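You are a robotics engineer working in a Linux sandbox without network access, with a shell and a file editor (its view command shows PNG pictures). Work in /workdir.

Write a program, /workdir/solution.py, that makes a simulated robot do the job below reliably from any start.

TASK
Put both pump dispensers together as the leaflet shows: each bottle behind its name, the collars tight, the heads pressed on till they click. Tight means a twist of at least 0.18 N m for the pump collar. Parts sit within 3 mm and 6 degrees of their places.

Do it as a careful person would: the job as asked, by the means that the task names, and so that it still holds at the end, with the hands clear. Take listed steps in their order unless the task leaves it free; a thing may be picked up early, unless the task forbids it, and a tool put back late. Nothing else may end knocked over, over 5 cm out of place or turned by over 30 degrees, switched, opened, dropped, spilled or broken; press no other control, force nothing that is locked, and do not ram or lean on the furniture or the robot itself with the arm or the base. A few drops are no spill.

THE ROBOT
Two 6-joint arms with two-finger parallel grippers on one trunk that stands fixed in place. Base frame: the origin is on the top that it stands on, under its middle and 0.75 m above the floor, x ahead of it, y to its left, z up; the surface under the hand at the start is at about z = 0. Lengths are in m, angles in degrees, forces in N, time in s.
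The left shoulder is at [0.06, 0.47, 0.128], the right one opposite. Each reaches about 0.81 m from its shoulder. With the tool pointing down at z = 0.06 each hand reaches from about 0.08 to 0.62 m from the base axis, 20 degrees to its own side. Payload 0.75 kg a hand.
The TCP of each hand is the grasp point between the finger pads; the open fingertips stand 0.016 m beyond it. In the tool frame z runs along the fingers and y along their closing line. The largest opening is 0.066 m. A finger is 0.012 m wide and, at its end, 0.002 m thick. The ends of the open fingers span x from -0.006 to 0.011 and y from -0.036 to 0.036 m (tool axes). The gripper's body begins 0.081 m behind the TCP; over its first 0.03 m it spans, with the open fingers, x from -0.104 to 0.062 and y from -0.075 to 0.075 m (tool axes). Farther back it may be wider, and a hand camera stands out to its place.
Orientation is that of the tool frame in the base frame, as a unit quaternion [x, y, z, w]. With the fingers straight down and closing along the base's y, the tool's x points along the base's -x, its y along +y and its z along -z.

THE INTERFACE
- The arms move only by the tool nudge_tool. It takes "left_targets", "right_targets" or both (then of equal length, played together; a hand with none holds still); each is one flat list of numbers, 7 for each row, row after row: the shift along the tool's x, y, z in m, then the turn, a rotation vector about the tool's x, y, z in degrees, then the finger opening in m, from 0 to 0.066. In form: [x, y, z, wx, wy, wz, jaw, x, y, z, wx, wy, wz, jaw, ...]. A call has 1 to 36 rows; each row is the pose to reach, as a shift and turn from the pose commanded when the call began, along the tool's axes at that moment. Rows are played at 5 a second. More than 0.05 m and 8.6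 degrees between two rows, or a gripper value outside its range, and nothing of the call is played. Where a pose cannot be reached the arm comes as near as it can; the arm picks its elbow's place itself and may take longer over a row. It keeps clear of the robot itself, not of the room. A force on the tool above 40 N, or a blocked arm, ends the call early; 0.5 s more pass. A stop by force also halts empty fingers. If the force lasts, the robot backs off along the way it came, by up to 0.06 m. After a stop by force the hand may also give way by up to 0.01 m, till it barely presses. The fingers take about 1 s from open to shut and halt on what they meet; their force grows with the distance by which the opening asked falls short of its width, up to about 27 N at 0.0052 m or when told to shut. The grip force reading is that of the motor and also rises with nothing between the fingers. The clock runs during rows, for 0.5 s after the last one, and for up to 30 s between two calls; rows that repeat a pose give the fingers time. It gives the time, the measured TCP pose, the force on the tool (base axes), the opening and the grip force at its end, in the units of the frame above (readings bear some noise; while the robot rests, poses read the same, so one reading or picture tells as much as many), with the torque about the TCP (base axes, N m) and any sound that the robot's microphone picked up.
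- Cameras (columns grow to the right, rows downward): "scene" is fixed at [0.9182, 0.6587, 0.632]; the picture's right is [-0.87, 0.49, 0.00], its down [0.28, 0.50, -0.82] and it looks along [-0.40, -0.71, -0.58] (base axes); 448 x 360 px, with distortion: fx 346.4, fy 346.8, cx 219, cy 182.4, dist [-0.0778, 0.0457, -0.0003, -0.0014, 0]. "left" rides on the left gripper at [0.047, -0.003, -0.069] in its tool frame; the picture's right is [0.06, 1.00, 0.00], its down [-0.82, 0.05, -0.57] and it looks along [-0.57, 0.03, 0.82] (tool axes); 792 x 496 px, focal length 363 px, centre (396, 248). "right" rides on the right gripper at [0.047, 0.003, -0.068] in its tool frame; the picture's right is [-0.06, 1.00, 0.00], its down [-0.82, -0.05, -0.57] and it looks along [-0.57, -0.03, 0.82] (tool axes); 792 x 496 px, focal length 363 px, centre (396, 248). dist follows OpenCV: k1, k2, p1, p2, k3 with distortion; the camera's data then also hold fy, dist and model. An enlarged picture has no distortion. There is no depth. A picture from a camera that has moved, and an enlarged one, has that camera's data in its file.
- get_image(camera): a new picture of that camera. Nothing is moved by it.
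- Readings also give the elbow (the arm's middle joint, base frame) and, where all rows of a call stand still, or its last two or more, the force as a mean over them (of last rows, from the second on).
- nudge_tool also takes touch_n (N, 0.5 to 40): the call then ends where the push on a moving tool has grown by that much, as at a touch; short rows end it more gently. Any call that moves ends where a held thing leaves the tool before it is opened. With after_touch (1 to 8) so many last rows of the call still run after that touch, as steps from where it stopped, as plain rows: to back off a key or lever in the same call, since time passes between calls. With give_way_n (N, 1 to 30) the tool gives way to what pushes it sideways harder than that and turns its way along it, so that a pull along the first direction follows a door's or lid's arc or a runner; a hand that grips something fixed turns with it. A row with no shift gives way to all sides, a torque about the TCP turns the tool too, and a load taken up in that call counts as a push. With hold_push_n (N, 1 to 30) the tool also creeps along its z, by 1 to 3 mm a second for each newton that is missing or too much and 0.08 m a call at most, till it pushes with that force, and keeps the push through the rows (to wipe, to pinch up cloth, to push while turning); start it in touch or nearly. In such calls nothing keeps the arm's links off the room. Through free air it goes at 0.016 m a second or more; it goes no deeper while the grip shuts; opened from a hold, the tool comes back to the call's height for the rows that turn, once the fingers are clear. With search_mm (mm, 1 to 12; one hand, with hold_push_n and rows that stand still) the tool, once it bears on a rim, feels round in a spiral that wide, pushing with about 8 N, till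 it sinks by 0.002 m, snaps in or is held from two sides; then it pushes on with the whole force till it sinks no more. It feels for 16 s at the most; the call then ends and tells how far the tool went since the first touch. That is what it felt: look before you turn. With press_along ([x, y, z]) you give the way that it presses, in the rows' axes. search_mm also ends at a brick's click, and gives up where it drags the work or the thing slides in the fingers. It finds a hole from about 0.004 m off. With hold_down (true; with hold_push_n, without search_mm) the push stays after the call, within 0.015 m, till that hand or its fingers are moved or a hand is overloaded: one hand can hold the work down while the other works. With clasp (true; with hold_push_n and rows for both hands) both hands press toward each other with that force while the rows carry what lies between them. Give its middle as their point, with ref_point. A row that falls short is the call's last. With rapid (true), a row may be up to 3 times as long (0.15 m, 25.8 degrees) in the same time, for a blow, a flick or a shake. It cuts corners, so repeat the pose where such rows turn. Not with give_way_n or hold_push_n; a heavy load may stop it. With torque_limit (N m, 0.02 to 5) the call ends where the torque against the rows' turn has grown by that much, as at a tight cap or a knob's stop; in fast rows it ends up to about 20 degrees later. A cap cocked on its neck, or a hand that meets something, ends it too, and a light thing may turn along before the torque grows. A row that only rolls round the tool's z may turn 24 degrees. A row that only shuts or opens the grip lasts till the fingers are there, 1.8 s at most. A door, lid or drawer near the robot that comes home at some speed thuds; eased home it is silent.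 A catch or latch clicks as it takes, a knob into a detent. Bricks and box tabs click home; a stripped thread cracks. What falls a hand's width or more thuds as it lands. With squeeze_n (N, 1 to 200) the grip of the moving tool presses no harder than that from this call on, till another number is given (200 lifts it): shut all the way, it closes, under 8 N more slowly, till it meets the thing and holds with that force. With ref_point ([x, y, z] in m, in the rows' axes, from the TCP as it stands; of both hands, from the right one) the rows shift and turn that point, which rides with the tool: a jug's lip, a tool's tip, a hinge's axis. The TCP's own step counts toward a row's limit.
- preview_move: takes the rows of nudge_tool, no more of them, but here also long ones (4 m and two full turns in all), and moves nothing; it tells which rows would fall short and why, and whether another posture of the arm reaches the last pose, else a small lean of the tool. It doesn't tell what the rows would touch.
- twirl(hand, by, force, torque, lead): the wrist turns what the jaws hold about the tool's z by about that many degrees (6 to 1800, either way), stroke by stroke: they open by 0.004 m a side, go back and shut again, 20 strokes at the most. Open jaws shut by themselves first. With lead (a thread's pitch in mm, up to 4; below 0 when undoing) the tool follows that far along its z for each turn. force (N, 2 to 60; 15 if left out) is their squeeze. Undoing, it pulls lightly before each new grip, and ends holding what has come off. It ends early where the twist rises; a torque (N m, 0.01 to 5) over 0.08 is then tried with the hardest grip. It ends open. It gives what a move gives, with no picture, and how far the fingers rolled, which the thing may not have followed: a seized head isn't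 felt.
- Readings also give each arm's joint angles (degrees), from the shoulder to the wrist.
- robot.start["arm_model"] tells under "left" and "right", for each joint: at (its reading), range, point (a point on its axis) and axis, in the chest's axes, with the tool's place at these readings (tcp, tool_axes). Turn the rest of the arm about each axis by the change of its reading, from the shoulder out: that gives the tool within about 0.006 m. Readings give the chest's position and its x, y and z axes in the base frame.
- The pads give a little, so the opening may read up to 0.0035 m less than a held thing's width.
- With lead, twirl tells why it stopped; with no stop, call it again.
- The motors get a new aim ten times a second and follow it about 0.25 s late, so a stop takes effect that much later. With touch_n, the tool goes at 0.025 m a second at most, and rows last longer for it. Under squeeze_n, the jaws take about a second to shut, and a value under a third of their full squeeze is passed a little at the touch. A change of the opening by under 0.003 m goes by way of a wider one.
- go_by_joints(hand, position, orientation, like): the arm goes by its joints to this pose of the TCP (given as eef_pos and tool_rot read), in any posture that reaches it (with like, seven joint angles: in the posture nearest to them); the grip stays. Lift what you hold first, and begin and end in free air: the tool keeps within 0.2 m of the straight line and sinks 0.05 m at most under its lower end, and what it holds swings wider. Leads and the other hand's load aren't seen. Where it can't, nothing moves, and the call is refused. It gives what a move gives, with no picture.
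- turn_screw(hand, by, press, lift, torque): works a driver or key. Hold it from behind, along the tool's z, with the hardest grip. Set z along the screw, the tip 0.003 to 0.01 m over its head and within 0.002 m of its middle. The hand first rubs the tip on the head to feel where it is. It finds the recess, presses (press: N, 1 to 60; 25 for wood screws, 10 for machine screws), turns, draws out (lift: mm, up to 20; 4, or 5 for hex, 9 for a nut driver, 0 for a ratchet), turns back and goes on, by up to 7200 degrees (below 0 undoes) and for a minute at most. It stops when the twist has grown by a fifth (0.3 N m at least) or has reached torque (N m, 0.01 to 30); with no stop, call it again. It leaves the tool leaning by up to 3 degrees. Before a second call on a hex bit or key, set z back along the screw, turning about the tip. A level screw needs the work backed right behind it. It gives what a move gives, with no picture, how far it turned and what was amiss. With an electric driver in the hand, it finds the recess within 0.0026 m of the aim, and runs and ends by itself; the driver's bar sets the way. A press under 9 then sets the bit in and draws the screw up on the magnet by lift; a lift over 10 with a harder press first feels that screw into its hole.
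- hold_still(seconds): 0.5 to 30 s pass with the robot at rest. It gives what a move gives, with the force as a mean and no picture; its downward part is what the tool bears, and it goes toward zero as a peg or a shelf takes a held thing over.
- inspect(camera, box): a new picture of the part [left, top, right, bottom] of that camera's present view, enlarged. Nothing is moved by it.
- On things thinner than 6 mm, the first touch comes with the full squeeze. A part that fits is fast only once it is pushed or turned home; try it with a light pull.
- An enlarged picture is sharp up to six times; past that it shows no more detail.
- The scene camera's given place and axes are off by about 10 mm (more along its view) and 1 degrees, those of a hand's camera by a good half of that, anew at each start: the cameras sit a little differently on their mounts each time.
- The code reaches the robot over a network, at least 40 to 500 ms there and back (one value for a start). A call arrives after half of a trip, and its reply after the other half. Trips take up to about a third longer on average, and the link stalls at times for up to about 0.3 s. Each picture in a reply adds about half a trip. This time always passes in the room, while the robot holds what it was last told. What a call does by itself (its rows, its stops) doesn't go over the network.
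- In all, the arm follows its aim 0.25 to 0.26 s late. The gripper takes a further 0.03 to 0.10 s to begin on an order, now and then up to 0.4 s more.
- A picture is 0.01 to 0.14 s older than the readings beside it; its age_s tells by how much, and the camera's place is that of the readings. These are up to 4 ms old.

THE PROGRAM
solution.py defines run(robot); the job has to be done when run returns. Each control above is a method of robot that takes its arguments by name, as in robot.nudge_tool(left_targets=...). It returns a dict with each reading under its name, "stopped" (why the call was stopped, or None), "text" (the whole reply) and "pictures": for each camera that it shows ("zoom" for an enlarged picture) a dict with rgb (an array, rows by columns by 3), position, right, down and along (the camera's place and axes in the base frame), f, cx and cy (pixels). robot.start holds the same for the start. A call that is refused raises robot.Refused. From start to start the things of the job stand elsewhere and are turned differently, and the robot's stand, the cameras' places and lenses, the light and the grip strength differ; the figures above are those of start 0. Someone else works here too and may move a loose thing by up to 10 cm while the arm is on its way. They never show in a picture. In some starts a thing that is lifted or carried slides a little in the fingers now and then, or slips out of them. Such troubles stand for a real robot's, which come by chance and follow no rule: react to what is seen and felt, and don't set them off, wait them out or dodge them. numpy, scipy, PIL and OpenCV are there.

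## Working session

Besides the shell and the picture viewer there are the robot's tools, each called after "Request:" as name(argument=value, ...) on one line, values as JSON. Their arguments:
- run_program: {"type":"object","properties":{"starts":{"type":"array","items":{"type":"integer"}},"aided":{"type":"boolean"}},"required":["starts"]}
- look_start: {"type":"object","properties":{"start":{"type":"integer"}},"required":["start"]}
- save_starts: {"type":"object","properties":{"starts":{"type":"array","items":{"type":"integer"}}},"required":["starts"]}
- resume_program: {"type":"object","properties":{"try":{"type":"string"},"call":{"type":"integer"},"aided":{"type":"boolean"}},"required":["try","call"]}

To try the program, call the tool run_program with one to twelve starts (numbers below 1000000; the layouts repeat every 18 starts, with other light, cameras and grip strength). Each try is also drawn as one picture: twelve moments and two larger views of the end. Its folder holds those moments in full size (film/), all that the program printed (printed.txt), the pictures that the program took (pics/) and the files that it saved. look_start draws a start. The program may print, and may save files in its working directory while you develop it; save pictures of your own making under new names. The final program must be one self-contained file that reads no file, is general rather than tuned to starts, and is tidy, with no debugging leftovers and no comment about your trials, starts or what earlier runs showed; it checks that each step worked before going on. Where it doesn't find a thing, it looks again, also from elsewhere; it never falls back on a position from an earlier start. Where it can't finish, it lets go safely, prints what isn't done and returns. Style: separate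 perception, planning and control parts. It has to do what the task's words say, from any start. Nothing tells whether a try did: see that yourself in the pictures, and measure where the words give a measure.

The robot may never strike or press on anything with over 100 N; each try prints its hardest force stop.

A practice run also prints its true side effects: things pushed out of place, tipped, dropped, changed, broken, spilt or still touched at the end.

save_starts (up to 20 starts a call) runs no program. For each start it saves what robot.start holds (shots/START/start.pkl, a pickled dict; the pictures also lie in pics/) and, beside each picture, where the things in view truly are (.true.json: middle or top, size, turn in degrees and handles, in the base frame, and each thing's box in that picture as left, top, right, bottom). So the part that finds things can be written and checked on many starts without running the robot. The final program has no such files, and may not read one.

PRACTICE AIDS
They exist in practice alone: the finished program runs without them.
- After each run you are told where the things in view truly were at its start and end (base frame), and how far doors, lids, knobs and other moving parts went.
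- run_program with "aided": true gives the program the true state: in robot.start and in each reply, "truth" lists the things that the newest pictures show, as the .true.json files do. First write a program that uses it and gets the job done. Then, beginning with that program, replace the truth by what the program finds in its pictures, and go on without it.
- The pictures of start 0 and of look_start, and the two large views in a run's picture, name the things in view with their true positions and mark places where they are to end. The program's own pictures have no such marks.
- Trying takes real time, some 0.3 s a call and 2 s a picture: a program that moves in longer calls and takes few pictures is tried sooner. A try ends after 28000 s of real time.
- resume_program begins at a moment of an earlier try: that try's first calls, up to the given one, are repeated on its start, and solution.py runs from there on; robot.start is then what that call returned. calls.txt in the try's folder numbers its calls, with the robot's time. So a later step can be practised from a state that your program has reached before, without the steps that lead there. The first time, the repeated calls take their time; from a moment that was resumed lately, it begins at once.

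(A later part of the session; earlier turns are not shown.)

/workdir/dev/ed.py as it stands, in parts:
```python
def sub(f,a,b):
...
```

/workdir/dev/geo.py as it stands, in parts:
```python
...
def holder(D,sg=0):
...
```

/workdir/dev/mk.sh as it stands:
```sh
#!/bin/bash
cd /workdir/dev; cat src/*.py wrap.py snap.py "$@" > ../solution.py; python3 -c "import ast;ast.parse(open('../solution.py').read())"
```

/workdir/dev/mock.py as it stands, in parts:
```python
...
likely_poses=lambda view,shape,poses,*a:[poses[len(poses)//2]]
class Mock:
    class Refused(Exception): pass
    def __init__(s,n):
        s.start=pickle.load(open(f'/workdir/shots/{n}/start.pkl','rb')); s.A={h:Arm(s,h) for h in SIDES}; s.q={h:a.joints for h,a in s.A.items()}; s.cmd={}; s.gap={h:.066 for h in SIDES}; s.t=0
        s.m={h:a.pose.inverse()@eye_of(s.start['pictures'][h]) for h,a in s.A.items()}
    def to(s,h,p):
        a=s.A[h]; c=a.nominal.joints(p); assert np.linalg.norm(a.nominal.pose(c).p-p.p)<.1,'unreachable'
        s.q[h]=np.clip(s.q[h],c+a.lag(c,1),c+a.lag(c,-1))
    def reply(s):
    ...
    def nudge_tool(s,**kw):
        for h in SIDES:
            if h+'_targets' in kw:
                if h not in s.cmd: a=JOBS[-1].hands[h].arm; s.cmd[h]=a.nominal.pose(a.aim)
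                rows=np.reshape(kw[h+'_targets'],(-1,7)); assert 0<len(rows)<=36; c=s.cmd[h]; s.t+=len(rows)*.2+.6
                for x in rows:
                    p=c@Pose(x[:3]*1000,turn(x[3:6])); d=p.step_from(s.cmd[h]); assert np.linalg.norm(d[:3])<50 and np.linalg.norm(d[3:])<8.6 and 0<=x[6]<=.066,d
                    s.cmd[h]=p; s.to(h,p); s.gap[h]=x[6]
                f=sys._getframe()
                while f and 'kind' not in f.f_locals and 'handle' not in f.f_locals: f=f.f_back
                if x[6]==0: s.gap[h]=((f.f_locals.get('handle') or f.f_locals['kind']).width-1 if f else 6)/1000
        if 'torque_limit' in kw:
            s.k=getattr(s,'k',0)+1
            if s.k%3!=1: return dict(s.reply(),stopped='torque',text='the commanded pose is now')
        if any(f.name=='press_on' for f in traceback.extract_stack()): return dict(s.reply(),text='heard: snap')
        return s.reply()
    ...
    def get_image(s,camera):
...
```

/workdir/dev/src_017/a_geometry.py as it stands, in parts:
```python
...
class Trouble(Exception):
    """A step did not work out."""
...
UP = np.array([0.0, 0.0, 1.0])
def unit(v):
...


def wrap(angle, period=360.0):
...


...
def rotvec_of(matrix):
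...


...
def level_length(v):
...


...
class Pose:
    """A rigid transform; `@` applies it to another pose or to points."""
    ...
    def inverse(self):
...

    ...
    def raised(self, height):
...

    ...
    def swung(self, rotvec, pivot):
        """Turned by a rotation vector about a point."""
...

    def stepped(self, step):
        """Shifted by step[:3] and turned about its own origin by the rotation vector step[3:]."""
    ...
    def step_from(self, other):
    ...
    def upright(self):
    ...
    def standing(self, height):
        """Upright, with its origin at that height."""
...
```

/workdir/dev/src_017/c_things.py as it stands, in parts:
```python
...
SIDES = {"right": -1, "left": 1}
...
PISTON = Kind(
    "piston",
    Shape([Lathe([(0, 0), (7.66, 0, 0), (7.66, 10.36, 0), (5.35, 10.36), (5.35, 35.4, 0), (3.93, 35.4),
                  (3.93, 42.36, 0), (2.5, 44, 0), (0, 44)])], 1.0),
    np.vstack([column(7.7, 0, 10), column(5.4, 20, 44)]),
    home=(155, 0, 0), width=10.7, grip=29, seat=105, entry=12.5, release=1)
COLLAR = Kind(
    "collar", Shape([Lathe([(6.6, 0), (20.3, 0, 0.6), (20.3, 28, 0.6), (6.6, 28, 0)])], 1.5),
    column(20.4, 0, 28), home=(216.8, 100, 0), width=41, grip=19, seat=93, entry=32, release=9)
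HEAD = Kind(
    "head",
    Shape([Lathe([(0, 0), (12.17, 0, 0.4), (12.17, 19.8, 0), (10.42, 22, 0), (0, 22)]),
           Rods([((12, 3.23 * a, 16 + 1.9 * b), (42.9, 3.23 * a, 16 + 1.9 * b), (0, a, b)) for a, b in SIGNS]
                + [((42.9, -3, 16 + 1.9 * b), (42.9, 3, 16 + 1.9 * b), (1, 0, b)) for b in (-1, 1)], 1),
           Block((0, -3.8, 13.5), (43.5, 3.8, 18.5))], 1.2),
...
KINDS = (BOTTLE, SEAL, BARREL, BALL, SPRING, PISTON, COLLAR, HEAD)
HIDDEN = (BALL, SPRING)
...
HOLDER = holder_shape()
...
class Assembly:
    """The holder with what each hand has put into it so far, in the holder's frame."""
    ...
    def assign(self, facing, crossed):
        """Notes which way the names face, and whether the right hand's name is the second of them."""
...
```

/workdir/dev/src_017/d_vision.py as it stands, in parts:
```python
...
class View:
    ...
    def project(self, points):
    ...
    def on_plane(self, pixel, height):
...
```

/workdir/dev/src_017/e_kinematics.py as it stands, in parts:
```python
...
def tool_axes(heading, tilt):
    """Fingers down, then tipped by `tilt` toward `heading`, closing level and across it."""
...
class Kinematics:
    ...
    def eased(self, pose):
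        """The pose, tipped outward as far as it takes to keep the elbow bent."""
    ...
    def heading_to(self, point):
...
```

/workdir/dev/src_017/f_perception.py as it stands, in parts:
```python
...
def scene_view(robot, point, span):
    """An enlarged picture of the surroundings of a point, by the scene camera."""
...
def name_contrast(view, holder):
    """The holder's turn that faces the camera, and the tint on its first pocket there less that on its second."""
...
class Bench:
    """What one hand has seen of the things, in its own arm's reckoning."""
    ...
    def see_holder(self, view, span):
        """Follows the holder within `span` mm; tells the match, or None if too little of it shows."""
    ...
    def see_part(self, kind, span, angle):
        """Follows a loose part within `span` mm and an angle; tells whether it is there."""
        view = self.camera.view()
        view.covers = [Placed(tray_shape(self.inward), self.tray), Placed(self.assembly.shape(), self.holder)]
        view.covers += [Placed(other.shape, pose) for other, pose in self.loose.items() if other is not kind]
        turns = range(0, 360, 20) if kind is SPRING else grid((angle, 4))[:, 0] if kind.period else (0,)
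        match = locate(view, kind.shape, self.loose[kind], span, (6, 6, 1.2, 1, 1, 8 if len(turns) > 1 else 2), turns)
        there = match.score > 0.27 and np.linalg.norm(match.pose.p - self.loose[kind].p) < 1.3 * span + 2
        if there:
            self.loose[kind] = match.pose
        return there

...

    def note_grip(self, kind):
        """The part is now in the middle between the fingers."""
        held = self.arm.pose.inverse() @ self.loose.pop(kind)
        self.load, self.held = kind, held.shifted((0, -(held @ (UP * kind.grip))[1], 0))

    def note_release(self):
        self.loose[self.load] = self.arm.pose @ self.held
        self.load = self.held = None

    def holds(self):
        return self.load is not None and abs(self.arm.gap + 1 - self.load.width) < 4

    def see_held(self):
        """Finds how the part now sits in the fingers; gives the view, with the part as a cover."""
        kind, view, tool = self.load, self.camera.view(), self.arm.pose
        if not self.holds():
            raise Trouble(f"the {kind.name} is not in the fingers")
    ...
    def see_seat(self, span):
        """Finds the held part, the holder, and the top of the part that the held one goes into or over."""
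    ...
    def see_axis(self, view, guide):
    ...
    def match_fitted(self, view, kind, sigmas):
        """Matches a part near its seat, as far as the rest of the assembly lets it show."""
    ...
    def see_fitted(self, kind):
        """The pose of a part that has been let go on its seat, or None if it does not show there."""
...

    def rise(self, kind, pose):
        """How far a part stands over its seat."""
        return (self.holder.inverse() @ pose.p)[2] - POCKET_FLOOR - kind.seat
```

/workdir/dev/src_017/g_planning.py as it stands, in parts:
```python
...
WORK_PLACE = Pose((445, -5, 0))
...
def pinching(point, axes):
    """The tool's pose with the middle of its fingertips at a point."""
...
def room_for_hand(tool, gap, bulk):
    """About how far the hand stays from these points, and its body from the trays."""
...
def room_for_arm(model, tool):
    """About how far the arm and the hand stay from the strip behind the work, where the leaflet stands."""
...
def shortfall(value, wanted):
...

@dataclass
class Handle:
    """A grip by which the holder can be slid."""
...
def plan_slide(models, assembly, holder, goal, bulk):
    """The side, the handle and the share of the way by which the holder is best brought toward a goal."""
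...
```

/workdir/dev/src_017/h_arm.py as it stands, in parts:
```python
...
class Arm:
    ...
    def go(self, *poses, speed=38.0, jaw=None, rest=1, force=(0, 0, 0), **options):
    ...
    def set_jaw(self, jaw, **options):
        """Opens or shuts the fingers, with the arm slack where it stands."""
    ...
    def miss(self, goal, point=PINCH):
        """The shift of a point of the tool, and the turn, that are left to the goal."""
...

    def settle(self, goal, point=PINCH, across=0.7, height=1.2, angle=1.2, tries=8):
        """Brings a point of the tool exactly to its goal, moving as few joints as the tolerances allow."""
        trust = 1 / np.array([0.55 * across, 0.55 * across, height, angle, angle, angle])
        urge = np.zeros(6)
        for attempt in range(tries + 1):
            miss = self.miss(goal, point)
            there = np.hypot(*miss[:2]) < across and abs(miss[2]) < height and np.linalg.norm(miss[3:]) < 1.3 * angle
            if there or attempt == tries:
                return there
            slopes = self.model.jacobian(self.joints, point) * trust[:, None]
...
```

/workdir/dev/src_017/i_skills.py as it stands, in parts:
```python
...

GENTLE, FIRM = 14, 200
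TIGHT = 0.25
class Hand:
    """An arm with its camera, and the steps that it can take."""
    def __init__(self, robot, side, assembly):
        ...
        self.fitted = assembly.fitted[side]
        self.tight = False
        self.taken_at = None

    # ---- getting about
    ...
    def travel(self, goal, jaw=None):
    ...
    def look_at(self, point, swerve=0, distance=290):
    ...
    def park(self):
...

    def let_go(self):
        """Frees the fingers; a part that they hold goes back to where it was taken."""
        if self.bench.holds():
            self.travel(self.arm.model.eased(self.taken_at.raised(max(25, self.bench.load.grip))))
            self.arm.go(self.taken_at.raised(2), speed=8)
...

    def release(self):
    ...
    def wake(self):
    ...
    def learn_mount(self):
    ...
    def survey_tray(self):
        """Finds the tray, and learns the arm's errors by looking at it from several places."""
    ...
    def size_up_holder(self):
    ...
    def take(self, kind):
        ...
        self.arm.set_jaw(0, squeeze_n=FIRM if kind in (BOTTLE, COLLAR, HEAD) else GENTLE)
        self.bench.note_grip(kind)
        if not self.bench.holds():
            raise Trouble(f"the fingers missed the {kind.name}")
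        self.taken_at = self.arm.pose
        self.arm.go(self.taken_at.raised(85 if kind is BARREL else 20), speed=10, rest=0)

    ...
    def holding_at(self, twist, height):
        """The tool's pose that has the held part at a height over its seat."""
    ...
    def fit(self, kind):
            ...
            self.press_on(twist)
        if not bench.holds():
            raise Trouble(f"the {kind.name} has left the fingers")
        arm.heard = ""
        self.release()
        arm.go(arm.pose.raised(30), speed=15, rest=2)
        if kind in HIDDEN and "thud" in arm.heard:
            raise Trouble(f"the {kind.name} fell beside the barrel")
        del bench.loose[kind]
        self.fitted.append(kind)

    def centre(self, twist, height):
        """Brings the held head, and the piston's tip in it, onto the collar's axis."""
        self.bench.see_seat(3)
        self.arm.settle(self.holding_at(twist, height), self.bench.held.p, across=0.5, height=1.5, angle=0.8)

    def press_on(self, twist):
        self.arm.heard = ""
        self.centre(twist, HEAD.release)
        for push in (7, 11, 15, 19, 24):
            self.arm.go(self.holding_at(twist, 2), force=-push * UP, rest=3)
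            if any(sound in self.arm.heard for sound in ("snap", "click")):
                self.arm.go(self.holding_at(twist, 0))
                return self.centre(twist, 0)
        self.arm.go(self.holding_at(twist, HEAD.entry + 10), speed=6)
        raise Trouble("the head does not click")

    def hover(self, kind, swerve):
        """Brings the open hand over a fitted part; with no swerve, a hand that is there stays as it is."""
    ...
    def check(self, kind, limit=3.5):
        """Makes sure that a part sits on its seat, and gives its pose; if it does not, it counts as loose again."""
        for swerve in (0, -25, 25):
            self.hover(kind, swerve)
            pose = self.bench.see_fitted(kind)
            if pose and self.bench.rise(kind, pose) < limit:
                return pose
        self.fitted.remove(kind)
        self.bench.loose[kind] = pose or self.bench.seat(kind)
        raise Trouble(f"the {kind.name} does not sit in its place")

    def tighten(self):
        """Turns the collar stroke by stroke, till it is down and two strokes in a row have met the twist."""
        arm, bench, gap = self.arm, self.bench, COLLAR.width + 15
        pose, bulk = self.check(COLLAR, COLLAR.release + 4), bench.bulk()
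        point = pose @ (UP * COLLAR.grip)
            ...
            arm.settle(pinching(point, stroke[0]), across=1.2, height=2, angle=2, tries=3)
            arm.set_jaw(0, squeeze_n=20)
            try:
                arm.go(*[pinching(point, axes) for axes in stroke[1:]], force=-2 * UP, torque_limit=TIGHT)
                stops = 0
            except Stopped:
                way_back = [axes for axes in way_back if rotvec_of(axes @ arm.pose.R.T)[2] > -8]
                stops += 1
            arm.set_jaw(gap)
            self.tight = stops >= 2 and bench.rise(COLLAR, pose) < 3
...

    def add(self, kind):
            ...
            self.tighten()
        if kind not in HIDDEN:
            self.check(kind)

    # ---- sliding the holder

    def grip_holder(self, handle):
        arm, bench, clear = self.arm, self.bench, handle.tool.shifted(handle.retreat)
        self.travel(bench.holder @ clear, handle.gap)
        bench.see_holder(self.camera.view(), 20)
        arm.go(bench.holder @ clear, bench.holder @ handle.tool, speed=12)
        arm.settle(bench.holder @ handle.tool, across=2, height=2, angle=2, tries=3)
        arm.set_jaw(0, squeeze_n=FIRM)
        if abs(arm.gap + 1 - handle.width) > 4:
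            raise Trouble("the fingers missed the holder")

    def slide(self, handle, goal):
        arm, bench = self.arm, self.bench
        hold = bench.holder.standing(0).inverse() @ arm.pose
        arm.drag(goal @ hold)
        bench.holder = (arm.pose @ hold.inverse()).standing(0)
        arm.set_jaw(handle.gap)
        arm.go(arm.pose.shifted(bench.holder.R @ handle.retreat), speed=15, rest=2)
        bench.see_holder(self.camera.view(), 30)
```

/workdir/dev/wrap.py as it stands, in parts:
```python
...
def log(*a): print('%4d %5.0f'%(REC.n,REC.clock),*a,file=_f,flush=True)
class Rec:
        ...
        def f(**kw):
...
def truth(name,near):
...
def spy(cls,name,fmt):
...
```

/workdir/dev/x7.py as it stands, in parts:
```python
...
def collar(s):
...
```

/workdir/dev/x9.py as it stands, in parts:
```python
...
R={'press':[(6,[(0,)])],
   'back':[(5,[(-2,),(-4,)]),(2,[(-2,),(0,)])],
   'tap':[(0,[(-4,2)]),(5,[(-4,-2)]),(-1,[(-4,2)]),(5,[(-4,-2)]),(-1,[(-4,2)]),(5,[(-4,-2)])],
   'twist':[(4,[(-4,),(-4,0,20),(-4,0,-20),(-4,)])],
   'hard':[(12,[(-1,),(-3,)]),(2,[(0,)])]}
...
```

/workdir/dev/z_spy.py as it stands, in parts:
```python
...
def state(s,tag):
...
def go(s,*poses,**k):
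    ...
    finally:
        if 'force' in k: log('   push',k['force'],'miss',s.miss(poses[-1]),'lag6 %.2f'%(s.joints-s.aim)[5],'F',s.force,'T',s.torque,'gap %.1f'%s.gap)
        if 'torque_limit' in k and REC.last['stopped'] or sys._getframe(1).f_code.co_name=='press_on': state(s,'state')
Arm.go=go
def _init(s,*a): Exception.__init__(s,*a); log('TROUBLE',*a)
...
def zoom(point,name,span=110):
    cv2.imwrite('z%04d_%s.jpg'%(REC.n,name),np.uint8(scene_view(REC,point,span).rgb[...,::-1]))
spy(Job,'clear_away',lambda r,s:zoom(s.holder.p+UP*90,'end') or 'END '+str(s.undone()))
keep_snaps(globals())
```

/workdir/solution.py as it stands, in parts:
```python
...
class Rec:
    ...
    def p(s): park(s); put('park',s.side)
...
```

```bash
cd /workdir/dev && cat > e1.py <<'E'
from ed import sub
# ---- arm
sub('src/h_arm.py','angle=1.2, tries=8):','angle=1.2, tries=12):')
sub('src/h_arm.py','''            miss = self.miss(goal, point)
            there = np.hypot(*miss[:2]) < across and abs(miss[2]) < height and np.linalg.norm(miss[3:]) < 1.3 * angle
''','''            miss = self.miss(goal, point)
            worst = max(level_length(miss) / across, abs(miss[2]) / height, np.linalg.norm(miss[3:]) / (1.3 * angle))
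            there = worst < 1 + 0.1 * max(attempt - 5, 0)
''')
# ---- perception
sub('src/f_perception.py','there = match.score > 0.27 and','there = match.score > 0.35 and')
sub('src/f_perception.py','''        held = self.arm.pose.inverse() @ self.loose.pop(kind)
''','''        held = self.arm.pose.inverse() @ pose
''')
sub('src/f_perception.py','def note_grip(self, kind):','def note_grip(self, kind, pose):')
sub('src/f_perception.py','''    def note_release(self):
        self.loose[self.load] = self.arm.pose @ self.held
        self.load = self.held = None
''','''    def note_release(self):
        """A part that is let go over its seat drops into it; only the head has to be pressed on first."""
        kind, pose, fitted = self.load, self.arm.pose @ self.held, self.assembly.fitted[self.side]
        self.load = self.held = None
        if kind in fitted:
            return
        if kind is not HEAD and level_length(pose.p - self.seat(kind).p) < 6:
            fitted.append(kind)
        else:
            self.loose[kind] = pose
''')
sub('src/f_perception.py','''    def rise(self, kind, pose):''','''    def see_head(self):
        """How far the fitted head is shifted and turned from where it belongs on the collar."""
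        view = self.camera.view()
        self.see_holder(view, 12)
        self.see_axis(view, COLLAR)
        match, seat, middle = self.match_fitted(view, HEAD, (3, 3, 3, 3, 3, 3)), self.seat(HEAD), UP * HEAD.height / 2
        if match.score < 0.35:
            raise Trouble("the head does not show on its dispenser")
        place = view.on_plane(view.project(match.pose @ middle), (seat @ middle)[2]) - match.pose.R @ middle
        return Pose(place, match.pose.R).step_from(seat)

    def rise(self, kind, pose):''')
# ---- planning
sub('src/g_planning.py','''@dataclass
class Handle:''','''def plan_regrip(model, seat, bulk, gap):
    """The tool's axes for taking hold of a fitted head, with its spout between the fingers and room to twist it."""
    point, options = seat @ (UP * HEAD.grip), []
    for tilt, swerve in itertools.product(range(22, 63, 4), range(-45, 46, 15)):
        tools = [pinching(point + UP * height, tool_axes(seat.yaw + swerve + twist, tilt))
                 for height, twist in ((25, 0), (0, -20), (0, 20))]
        room = min(min(room_for_hand(tool, gap, bulk), room_for_arm(model, tool)) for tool in tools)
        options.append((tilt / 2 + abs(wrap(seat.yaw + swerve - model.heading_to(point))) / 7
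                        + 3 * shortfall(min(map(model.margin, tools)), 15) + 4 * shortfall(room, 12), tools[0].R))
    return min(options, key=lambda option: option[0])[1]


@dataclass
class Handle:''')
# ---- skills
sub('src/i_skills.py','''        self.tight = False
        self.taken_at = None
''','''        self.threaded = self.tight = self.straight = False
        self.taken_at = None
''')
sub('src/i_skills.py','self.bench.note_grip(kind)\n','self.bench.note_grip(kind, self.bench.loose.pop(kind))\n')
sub('src/i_skills.py','''        self.taken_at = self.arm.pose
''','''        self.taken_at, self.arm.heard = self.arm.pose, ""
''')
sub('src/i_skills.py','''        if self.bench.holds():
            self.travel(self.arm.model.eased(self.taken_at''','''        if self.carries():
            self.travel(self.arm.model.eased(self.taken_at''')
sub('src/i_skills.py','''    def let_go(self):''','''    def carries(self):
        return self.bench.holds() and self.bench.load not in self.fitted

    def let_go(self):''')
sub('src/i_skills.py','''        if not bench.holds():
            raise Trouble(f"the {kind.name} has left the fingers")
        arm.heard = ""
        self.release()
        arm.go(arm.pose.raised(30), speed=15, rest=2)
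        if kind in HIDDEN and "thud" in arm.heard:
            raise Trouble(f"the {kind.name} fell beside the barrel")
        del bench.loose[kind]
        self.fitted.append(kind)

    def centre(self, twist, height):
        """Brings the held head, and the piston's tip in it, onto the collar's axis."""
        self.bench.see_seat(3)
        self.arm.settle(self.holding_at(twist, height), self.bench.held.p, across=0.5, height=1.5, angle=0.8)

    def press_on(self, twist):
        self.arm.heard = ""
        self.centre(twist, HEAD.release)
        for push in (7, 11, 15, 19, 24):
            self.arm.go(self.holding_at(twist, 2), force=-push * UP, rest=3)
            if any(sound in self.arm.heard for sound in ("snap", "click")):
                self.arm.go(self.holding_at(twist, 0))
                return self.centre(twist, 0)
        self.arm.go(self.holding_at(twist, HEAD.entry + 10), speed=6)
        raise Trouble("the head does not click")
''','''        self.withdraw()

    def withdraw(self):
        self.release()
        self.arm.go(self.arm.pose.raised(30), speed=15, rest=2)

    def centre(self, twist):
        """Brings the held head, and the piston's tip in it, onto the collar's axis."""
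        arm, bench = self.arm, self.bench
        bench.see_seat(3)
        height = bench.rise(HEAD, arm.pose @ bench.held) - 0.4
        arm.settle(self.holding_at(twist, height), bench.held.p, across=0.5, height=1.2, angle=0.8)

    def press_on(self, twist):
        arm = self.arm
        self.centre(twist)
        for push in (7, 11, 15, 19, 24):
            try:
                arm.go(self.holding_at(twist, 2), force=-push * UP, rest=3)
            finally:
                if "snap" in arm.heard or "click" in arm.heard:
                    self.fitted.append(HEAD)
            if HEAD in self.fitted:
                arm.go(self.holding_at(twist, 0), force=-UP)
                return self.centre(twist)
        arm.go(self.holding_at(twist, HEAD.entry + 10), speed=6)
        raise Trouble("the head does not click")
''')
sub('src/i_skills.py','''        for swerve in (0, -25, 25):
            self.hover(kind, swerve)
            pose = self.bench.see_fitted(kind)
            if pose and self.bench.rise(kind, pose) < limit:
                return pose
        self.fitted.remove(kind)
        self.bench.loose[kind] = pose or self.bench.seat(kind)
        raise Trouble(f"the {kind.name} does not sit in its place")
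''','''        for swerve in (0, -25, 25):
            self.hover(kind, swerve)
            pose = self.bench.see_fitted(kind)
            if pose and -6 < self.bench.rise(kind, pose) < limit:
                return pose
        self.reject(kind, pose)

    def reject(self, kind, pose=None):
        if not self.threaded:
            self.fitted.remove(kind)
            self.bench.loose[kind] = pose or self.bench.seat(kind)
        raise Trouble(f"the {kind.name} does not sit in its place")
''')
sub('src/i_skills.py','''            arm.set_jaw(0, squeeze_n=20)
            try:''','''            arm.set_jaw(0, squeeze_n=20)
            self.threaded = True
            try:''')
sub('src/i_skills.py','''            except Stopped:
                way_back = [axes for axes in way_back if rotvec_of(axes @ arm.pose.R.T)[2] > -8]
                stops += 1
''','''            except Stopped as stop:
                way_back = [axes for axes in way_back if rotvec_of(axes @ arm.pose.R.T)[2] > -8]
                stops += "torque" in str(stop)
''')
sub('src/i_skills.py','''        if kind not in HIDDEN:
            self.check(kind)
''','''        if kind not in HIDDEN:
            self.check(kind)
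        elif "thud" in self.arm.heard:
            self.reject(kind)

    def rock_head(self, tipped):
        """Takes hold of the fitted head, works the piston against the way it has tipped, and leaves both upright."""
        arm, bench, gap = self.arm, self.bench, HEAD.width + 24
        seat, bulk = bench.seat(HEAD), bench.bulk()
        axes = plan_regrip(arm.model, seat, bulk[level_length(bulk - seat.p) > 46], gap)
        self.travel(pinching(seat @ (UP * HEAD.grip), axes).raised(25), gap)
        pose = bench.see_fitted(HEAD)
        if not pose:
            raise Trouble("the head does not show between the fingers")
        grip = pinching(pose @ (UP * HEAD.grip), axes)
        arm.go(grip.raised(20), grip.raised(1), speed=15)
        arm.settle(grip, across=1.2, height=1.5, angle=1.5, tries=3)
        arm.set_jaw(0, squeeze_n=FIRM)
        bench.note_grip(HEAD, pose)
        bench.see_seat(3)
        height = bench.rise(HEAD, arm.pose @ bench.held)
        arm.go(*[self.holding_at(twist, height).swung(-4 * unit(tipped * (1, 1, 0)), bench.seat(PISTON).p)
                 for twist in (0, 20, -20, 0)], speed=4, force=-4 * UP, rest=2)
        arm.go(self.holding_at(0, height), speed=4, force=-UP)
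        self.centre(0)
        self.withdraw()

    def straighten(self):
        """The piston can tip over on its spring. This sets it upright, till a look shows the head straight."""
        self.size_up_holder()
        for attempt in range(6):
            self.look_at(self.bench.seat(COLLAR) @ (UP * COLLAR.height), distance=190)
            flaw = self.bench.see_head()
            worst = max(level_length(flaw) / 2, level_length(flaw[3:]) / 3, abs(flaw[5]) / 3.5)
            self.straight = worst < 1 + 0.08 * attempt
            if self.straight:
                return
            self.rock_head(flaw[3:])
        raise Trouble("the head does not stay straight")
''')
sub('src/i_skills.py','''        arm.set_jaw(0, squeeze_n=FIRM)
        if abs(arm.gap + 1 - handle.width) > 4:''','''        for squeeze in (SLOW, FIRM):
            arm.set_jaw(0, squeeze_n=squeeze)
        if abs(arm.gap + 1 - handle.width) > 4:''')
sub('src/i_skills.py','GENTLE, FIRM = 14, 200','SLOW, GENTLE, FIRM = 4, 14, 200')
sub('src/i_skills.py','''        arm.set_jaw(handle.gap)
''','''        for jaw in (0, handle.gap):
            arm.set_jaw(jaw)
''')
E
python3 e1.py && cat > src/j_job.py <<'E'
# --------------------------------------------------------------------------
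# The job
# --------------------------------------------------------------------------

TRIES = 6


class Job:
    def __init__(self, robot):
        self.robot, self.assembly = robot, Assembly()
        self.hands = {side: Hand(robot, side, self.assembly) for side in SIDES}
        self.holder = None          # where the holder is
        self.home = None            # where it stood before it was first slid
        self.place = WORK_PLACE     # where it is wanted

    def free_hands(self):
        return [hand for hand in self.hands.values() if not hand.bench.load]

    def note_holder(self, pose):
        self.holder = pose.standing(0)
        for hand in self.hands.values():
            hand.bench.holder = self.holder

    def find_holder(self):
        for hand in self.free_hands():
            pose = hand.find_holder()
            hand.park()
            if pose:
                return self.note_holder(pose)
        raise Trouble("the holder is not to be seen")

    def bring_holder(self):
        """Slides the holder to where it is wanted, in as many stages as the arms' reach asks for."""
        for attempt in range(TRIES):
            way = self.place.step_from(self.holder)
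            if level_length(way) < (15 if self.place is WORK_PLACE else 22) + 3 * attempt and abs(way[5]) < 12 + attempt:
                return
            bulk = np.vstack([hand.bench.bulk(HOLDER) for hand in self.hands.values()])
            side, handle, share = plan_slide({hand.side: hand.arm.model for hand in self.free_hands()},
                                             self.assembly, self.holder, self.place, bulk)
            hand = self.hands[side]
            try:
                hand.grip_holder(handle)
                self.home = self.home or self.holder
                hand.slide(handle, self.holder.stepped(way * share))
                self.note_holder(hand.bench.holder)
                hand.park()
            except Trouble:
                hand.release()
                hand.park()
                self.find_holder()
        raise Trouble("the holder does not slide to its place")

    def read_names(self):
        """Gives each hand the pocket whose name plate has the colour of its bottle; else the leaflet's order holds."""
        right, left = (self.hands[side].bench for side in ("right", "left"))
        if right.bottle_tints and left.bottle_tints:
            wanted = unit(np.mean(right.bottle_tints, 0) - np.mean(left.bottle_tints, 0))
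            far_side = name_contrast(scene_view(self.robot, self.holder.p, 150), self.holder)
            facing, contrast = max((far_side, right.names, left.names), key=lambda seen: abs(seen[1] @ wanted))
            if abs(contrast @ wanted) > 0.08:
                self.assembly.assign(facing, contrast @ wanted < 0)

    def sort_out(self, hand, trouble):
        if not hand.carries():
            hand.release()
        hand.park()
        if isinstance(trouble, HolderMoved):
            self.find_holder()
            self.bring_holder()

    def insist(self, hand, step, *arguments):
        """Takes a step, and after any trouble sorts things out and takes it again."""
        trouble = None
        for _ in range(TRIES):
            try:
                if trouble:
                    self.sort_out(hand, trouble)
                step(*arguments)
                return hand.park()
            except Trouble as newest:
                trouble = newest
        raise trouble

    def assemble(self):
        for hand in self.hands.values():
            hand.wake()
        for hand in self.hands.values():
            hand.learn_mount()
            hand.survey_tray()
        self.find_holder()
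        self.bring_holder()
        for hand in self.hands.values():
            self.insist(hand, hand.size_up_holder)
        self.read_names()
        for kind, hand in itertools.product(KINDS, self.hands.values()):
            self.insist(hand, hand.add, kind)

    def clear_hands(self):
        for hand in self.hands.values():
            if hand.bench.tray and (hand.bench.load or abs(hand.arm.pose.p[1]) < 250 or hand.arm.pose.p[2] < 170):
                hand.let_go()
                hand.park()

    def return_holder(self):
        self.place = self.home or self.holder
        if self.home:
            self.bring_holder()

    def straighten_heads(self):
        for hand in self.hands.values():
            if HEAD in hand.fitted:
                self.insist(hand, hand.straighten)

    def undone(self):
        steps = []
        for side, hand in self.hands.items():
            steps += [f"fitting the {side} {kind.name}" for kind in KINDS if kind not in hand.fitted]
            steps += [f"tightening the {side} collar"] * (not hand.tight)
            steps += [f"setting the {side} head straight"] * (not hand.straight)
        return steps


def run(robot):
    job = Job(robot)
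    for stage in (job.assemble, job.clear_hands, job.return_holder, job.straighten_heads, job.clear_hands):
        try:
            stage()
        except (Trouble, robot.Refused) as trouble:
            print(f"Gave up: {trouble}.")
    if job.undone():
        print(f"Not done: {', '.join(job.undone())}.")
E
python3 - <<'E'
import sys; sys.path.insert(0,'/workdir/dev')
from ed import sub
sub('z_spy.py',"spy(Job,'clear_away',lambda r,s:zoom(s.holder.p+UP*90,'end') or 'END '+str(s.undone()))",
"""spy(Job,'straighten_heads',lambda r,s:zoom(s.holder.p+UP*90,'end') or 'END '+str(s.undone()))
def tr(b): p=b.seat(HEAD).p; return ' '.join(k[0]+truth(k,p)[4:] for k in('collar','piston','head','holder'))
spy(Bench,'see_head',lambda r,s:'%s %s %s'%(s.side,r,tr(s)))
def heads(s,tag):
    if HEAD in s.fitted and 'truth' in REC.start: REC.get_image(camera='scene'); return tag+' | '.join(tr(h.bench) for h in JOBS[-1].hands.values())
spy(Hand,'grip_holder',lambda r,s,h:heads(s,''))""")
sub('z_spy.py',"""        if 'torque_limit' in k and REC.last['stopped'] or sys._getframe(1).f_code.co_name=='press_on': state(s,'state')
""","")
sub('z_spy.py',"if 'force' in k: log(","if 'force' in k and 'torque_limit' not in k: log(")
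sub('mock.py',"while f and 'kind' not in f.f_locals and 'handle' not in f.f_locals: f=f.f_back","while f and 'kind' not in f.f_locals and 'handle' not in f.f_locals and 'tipped' not in f.f_locals: f=f.f_back")
sub('mock.py',"f.f_locals['kind'])","f.f_locals.get('kind',HEAD))")
sub('mock.py',"class Mock:","""_sh=Bench.see_head; _K=[0]
def sh(s): _K[0]+=1; return _sh(s)*0+np.array([3,0,0,0,6,0])*(_K[0]%2)
Bench.see_head=sh
class Mock:""")
E
./mk.sh z_spy.py && time X=600 python3 mock.py 0 | cut -c1-200; grep -c Traceback /tmp/mock/log.txt; grep TROUBLE /tmp/mock/log.txt
```

```text
 452   600 see_held held head [595.4 37.8 z152.0 y10.3 l0.0] sc 0.90 n 200 - at [ 3.76  0.   13.69] gap 23.4 
 452   600 match_fitted guide collar [595.4 37.8 z105.0 y10.3 l0.0] sc 0.90 n 200 - 
 453   604    push [-0. -0. -4.] miss [ 2.55 -3.04 14.73 -1.4  -1.66 -0.24] lag6 0.22 F [ 0.3  0.5 -0.2] T [ 0.02 -0.03  0.03] gap 23.4
 454   606    push [-0. -0. -1.] miss [ 0.62 -0.62  3.39 -0.33 -0.4  -0.03] lag6 -0.22 F [ 0.3  0.5 -0.2] T [ 0.02 -0.03  0.03] gap 23.4
 455   606 see_held held head [594.8 38.5 z148.6 y10.4 l0.5] sc 0.90 n 200 - at [ 3.76  0.   13.69] gap 23.4 
 455   606 match_fitted guide collar [595.4 37.8 z105.0 y10.3 l0.0] sc 0.90 n 200 - 
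 456   607 settle centre 1  [ 0.08  0.01 -0.07 -0.18 -0.23  0.01]
 460   611 match_fitted guide collar [595.4 37.8 z105.0 y10.3 l0.0] sc 0.90 n 200 - 
 460   611 match_fitted done head [595.4 37.8 z152.0 y10.3 l0.0] sc 0.90 n 200 - 
 460   611 see_head left [ 0. -0.  0.  0.  0.  0.] c p h h 
 463   614 straighten_heads END [] 1.8s
 463   614 cpu 12.827126006

0
 313   394 TROUBLE a move was stopped (torque)
 319   407 TROUBLE a move was stopped (torque)
 353   464 TROUBLE a move was stopped (torque)
 359   480 TROUBLE a move was stopped (torque)
real	0m12.966s
user	0m12.604s
sys	0m0.284s
```

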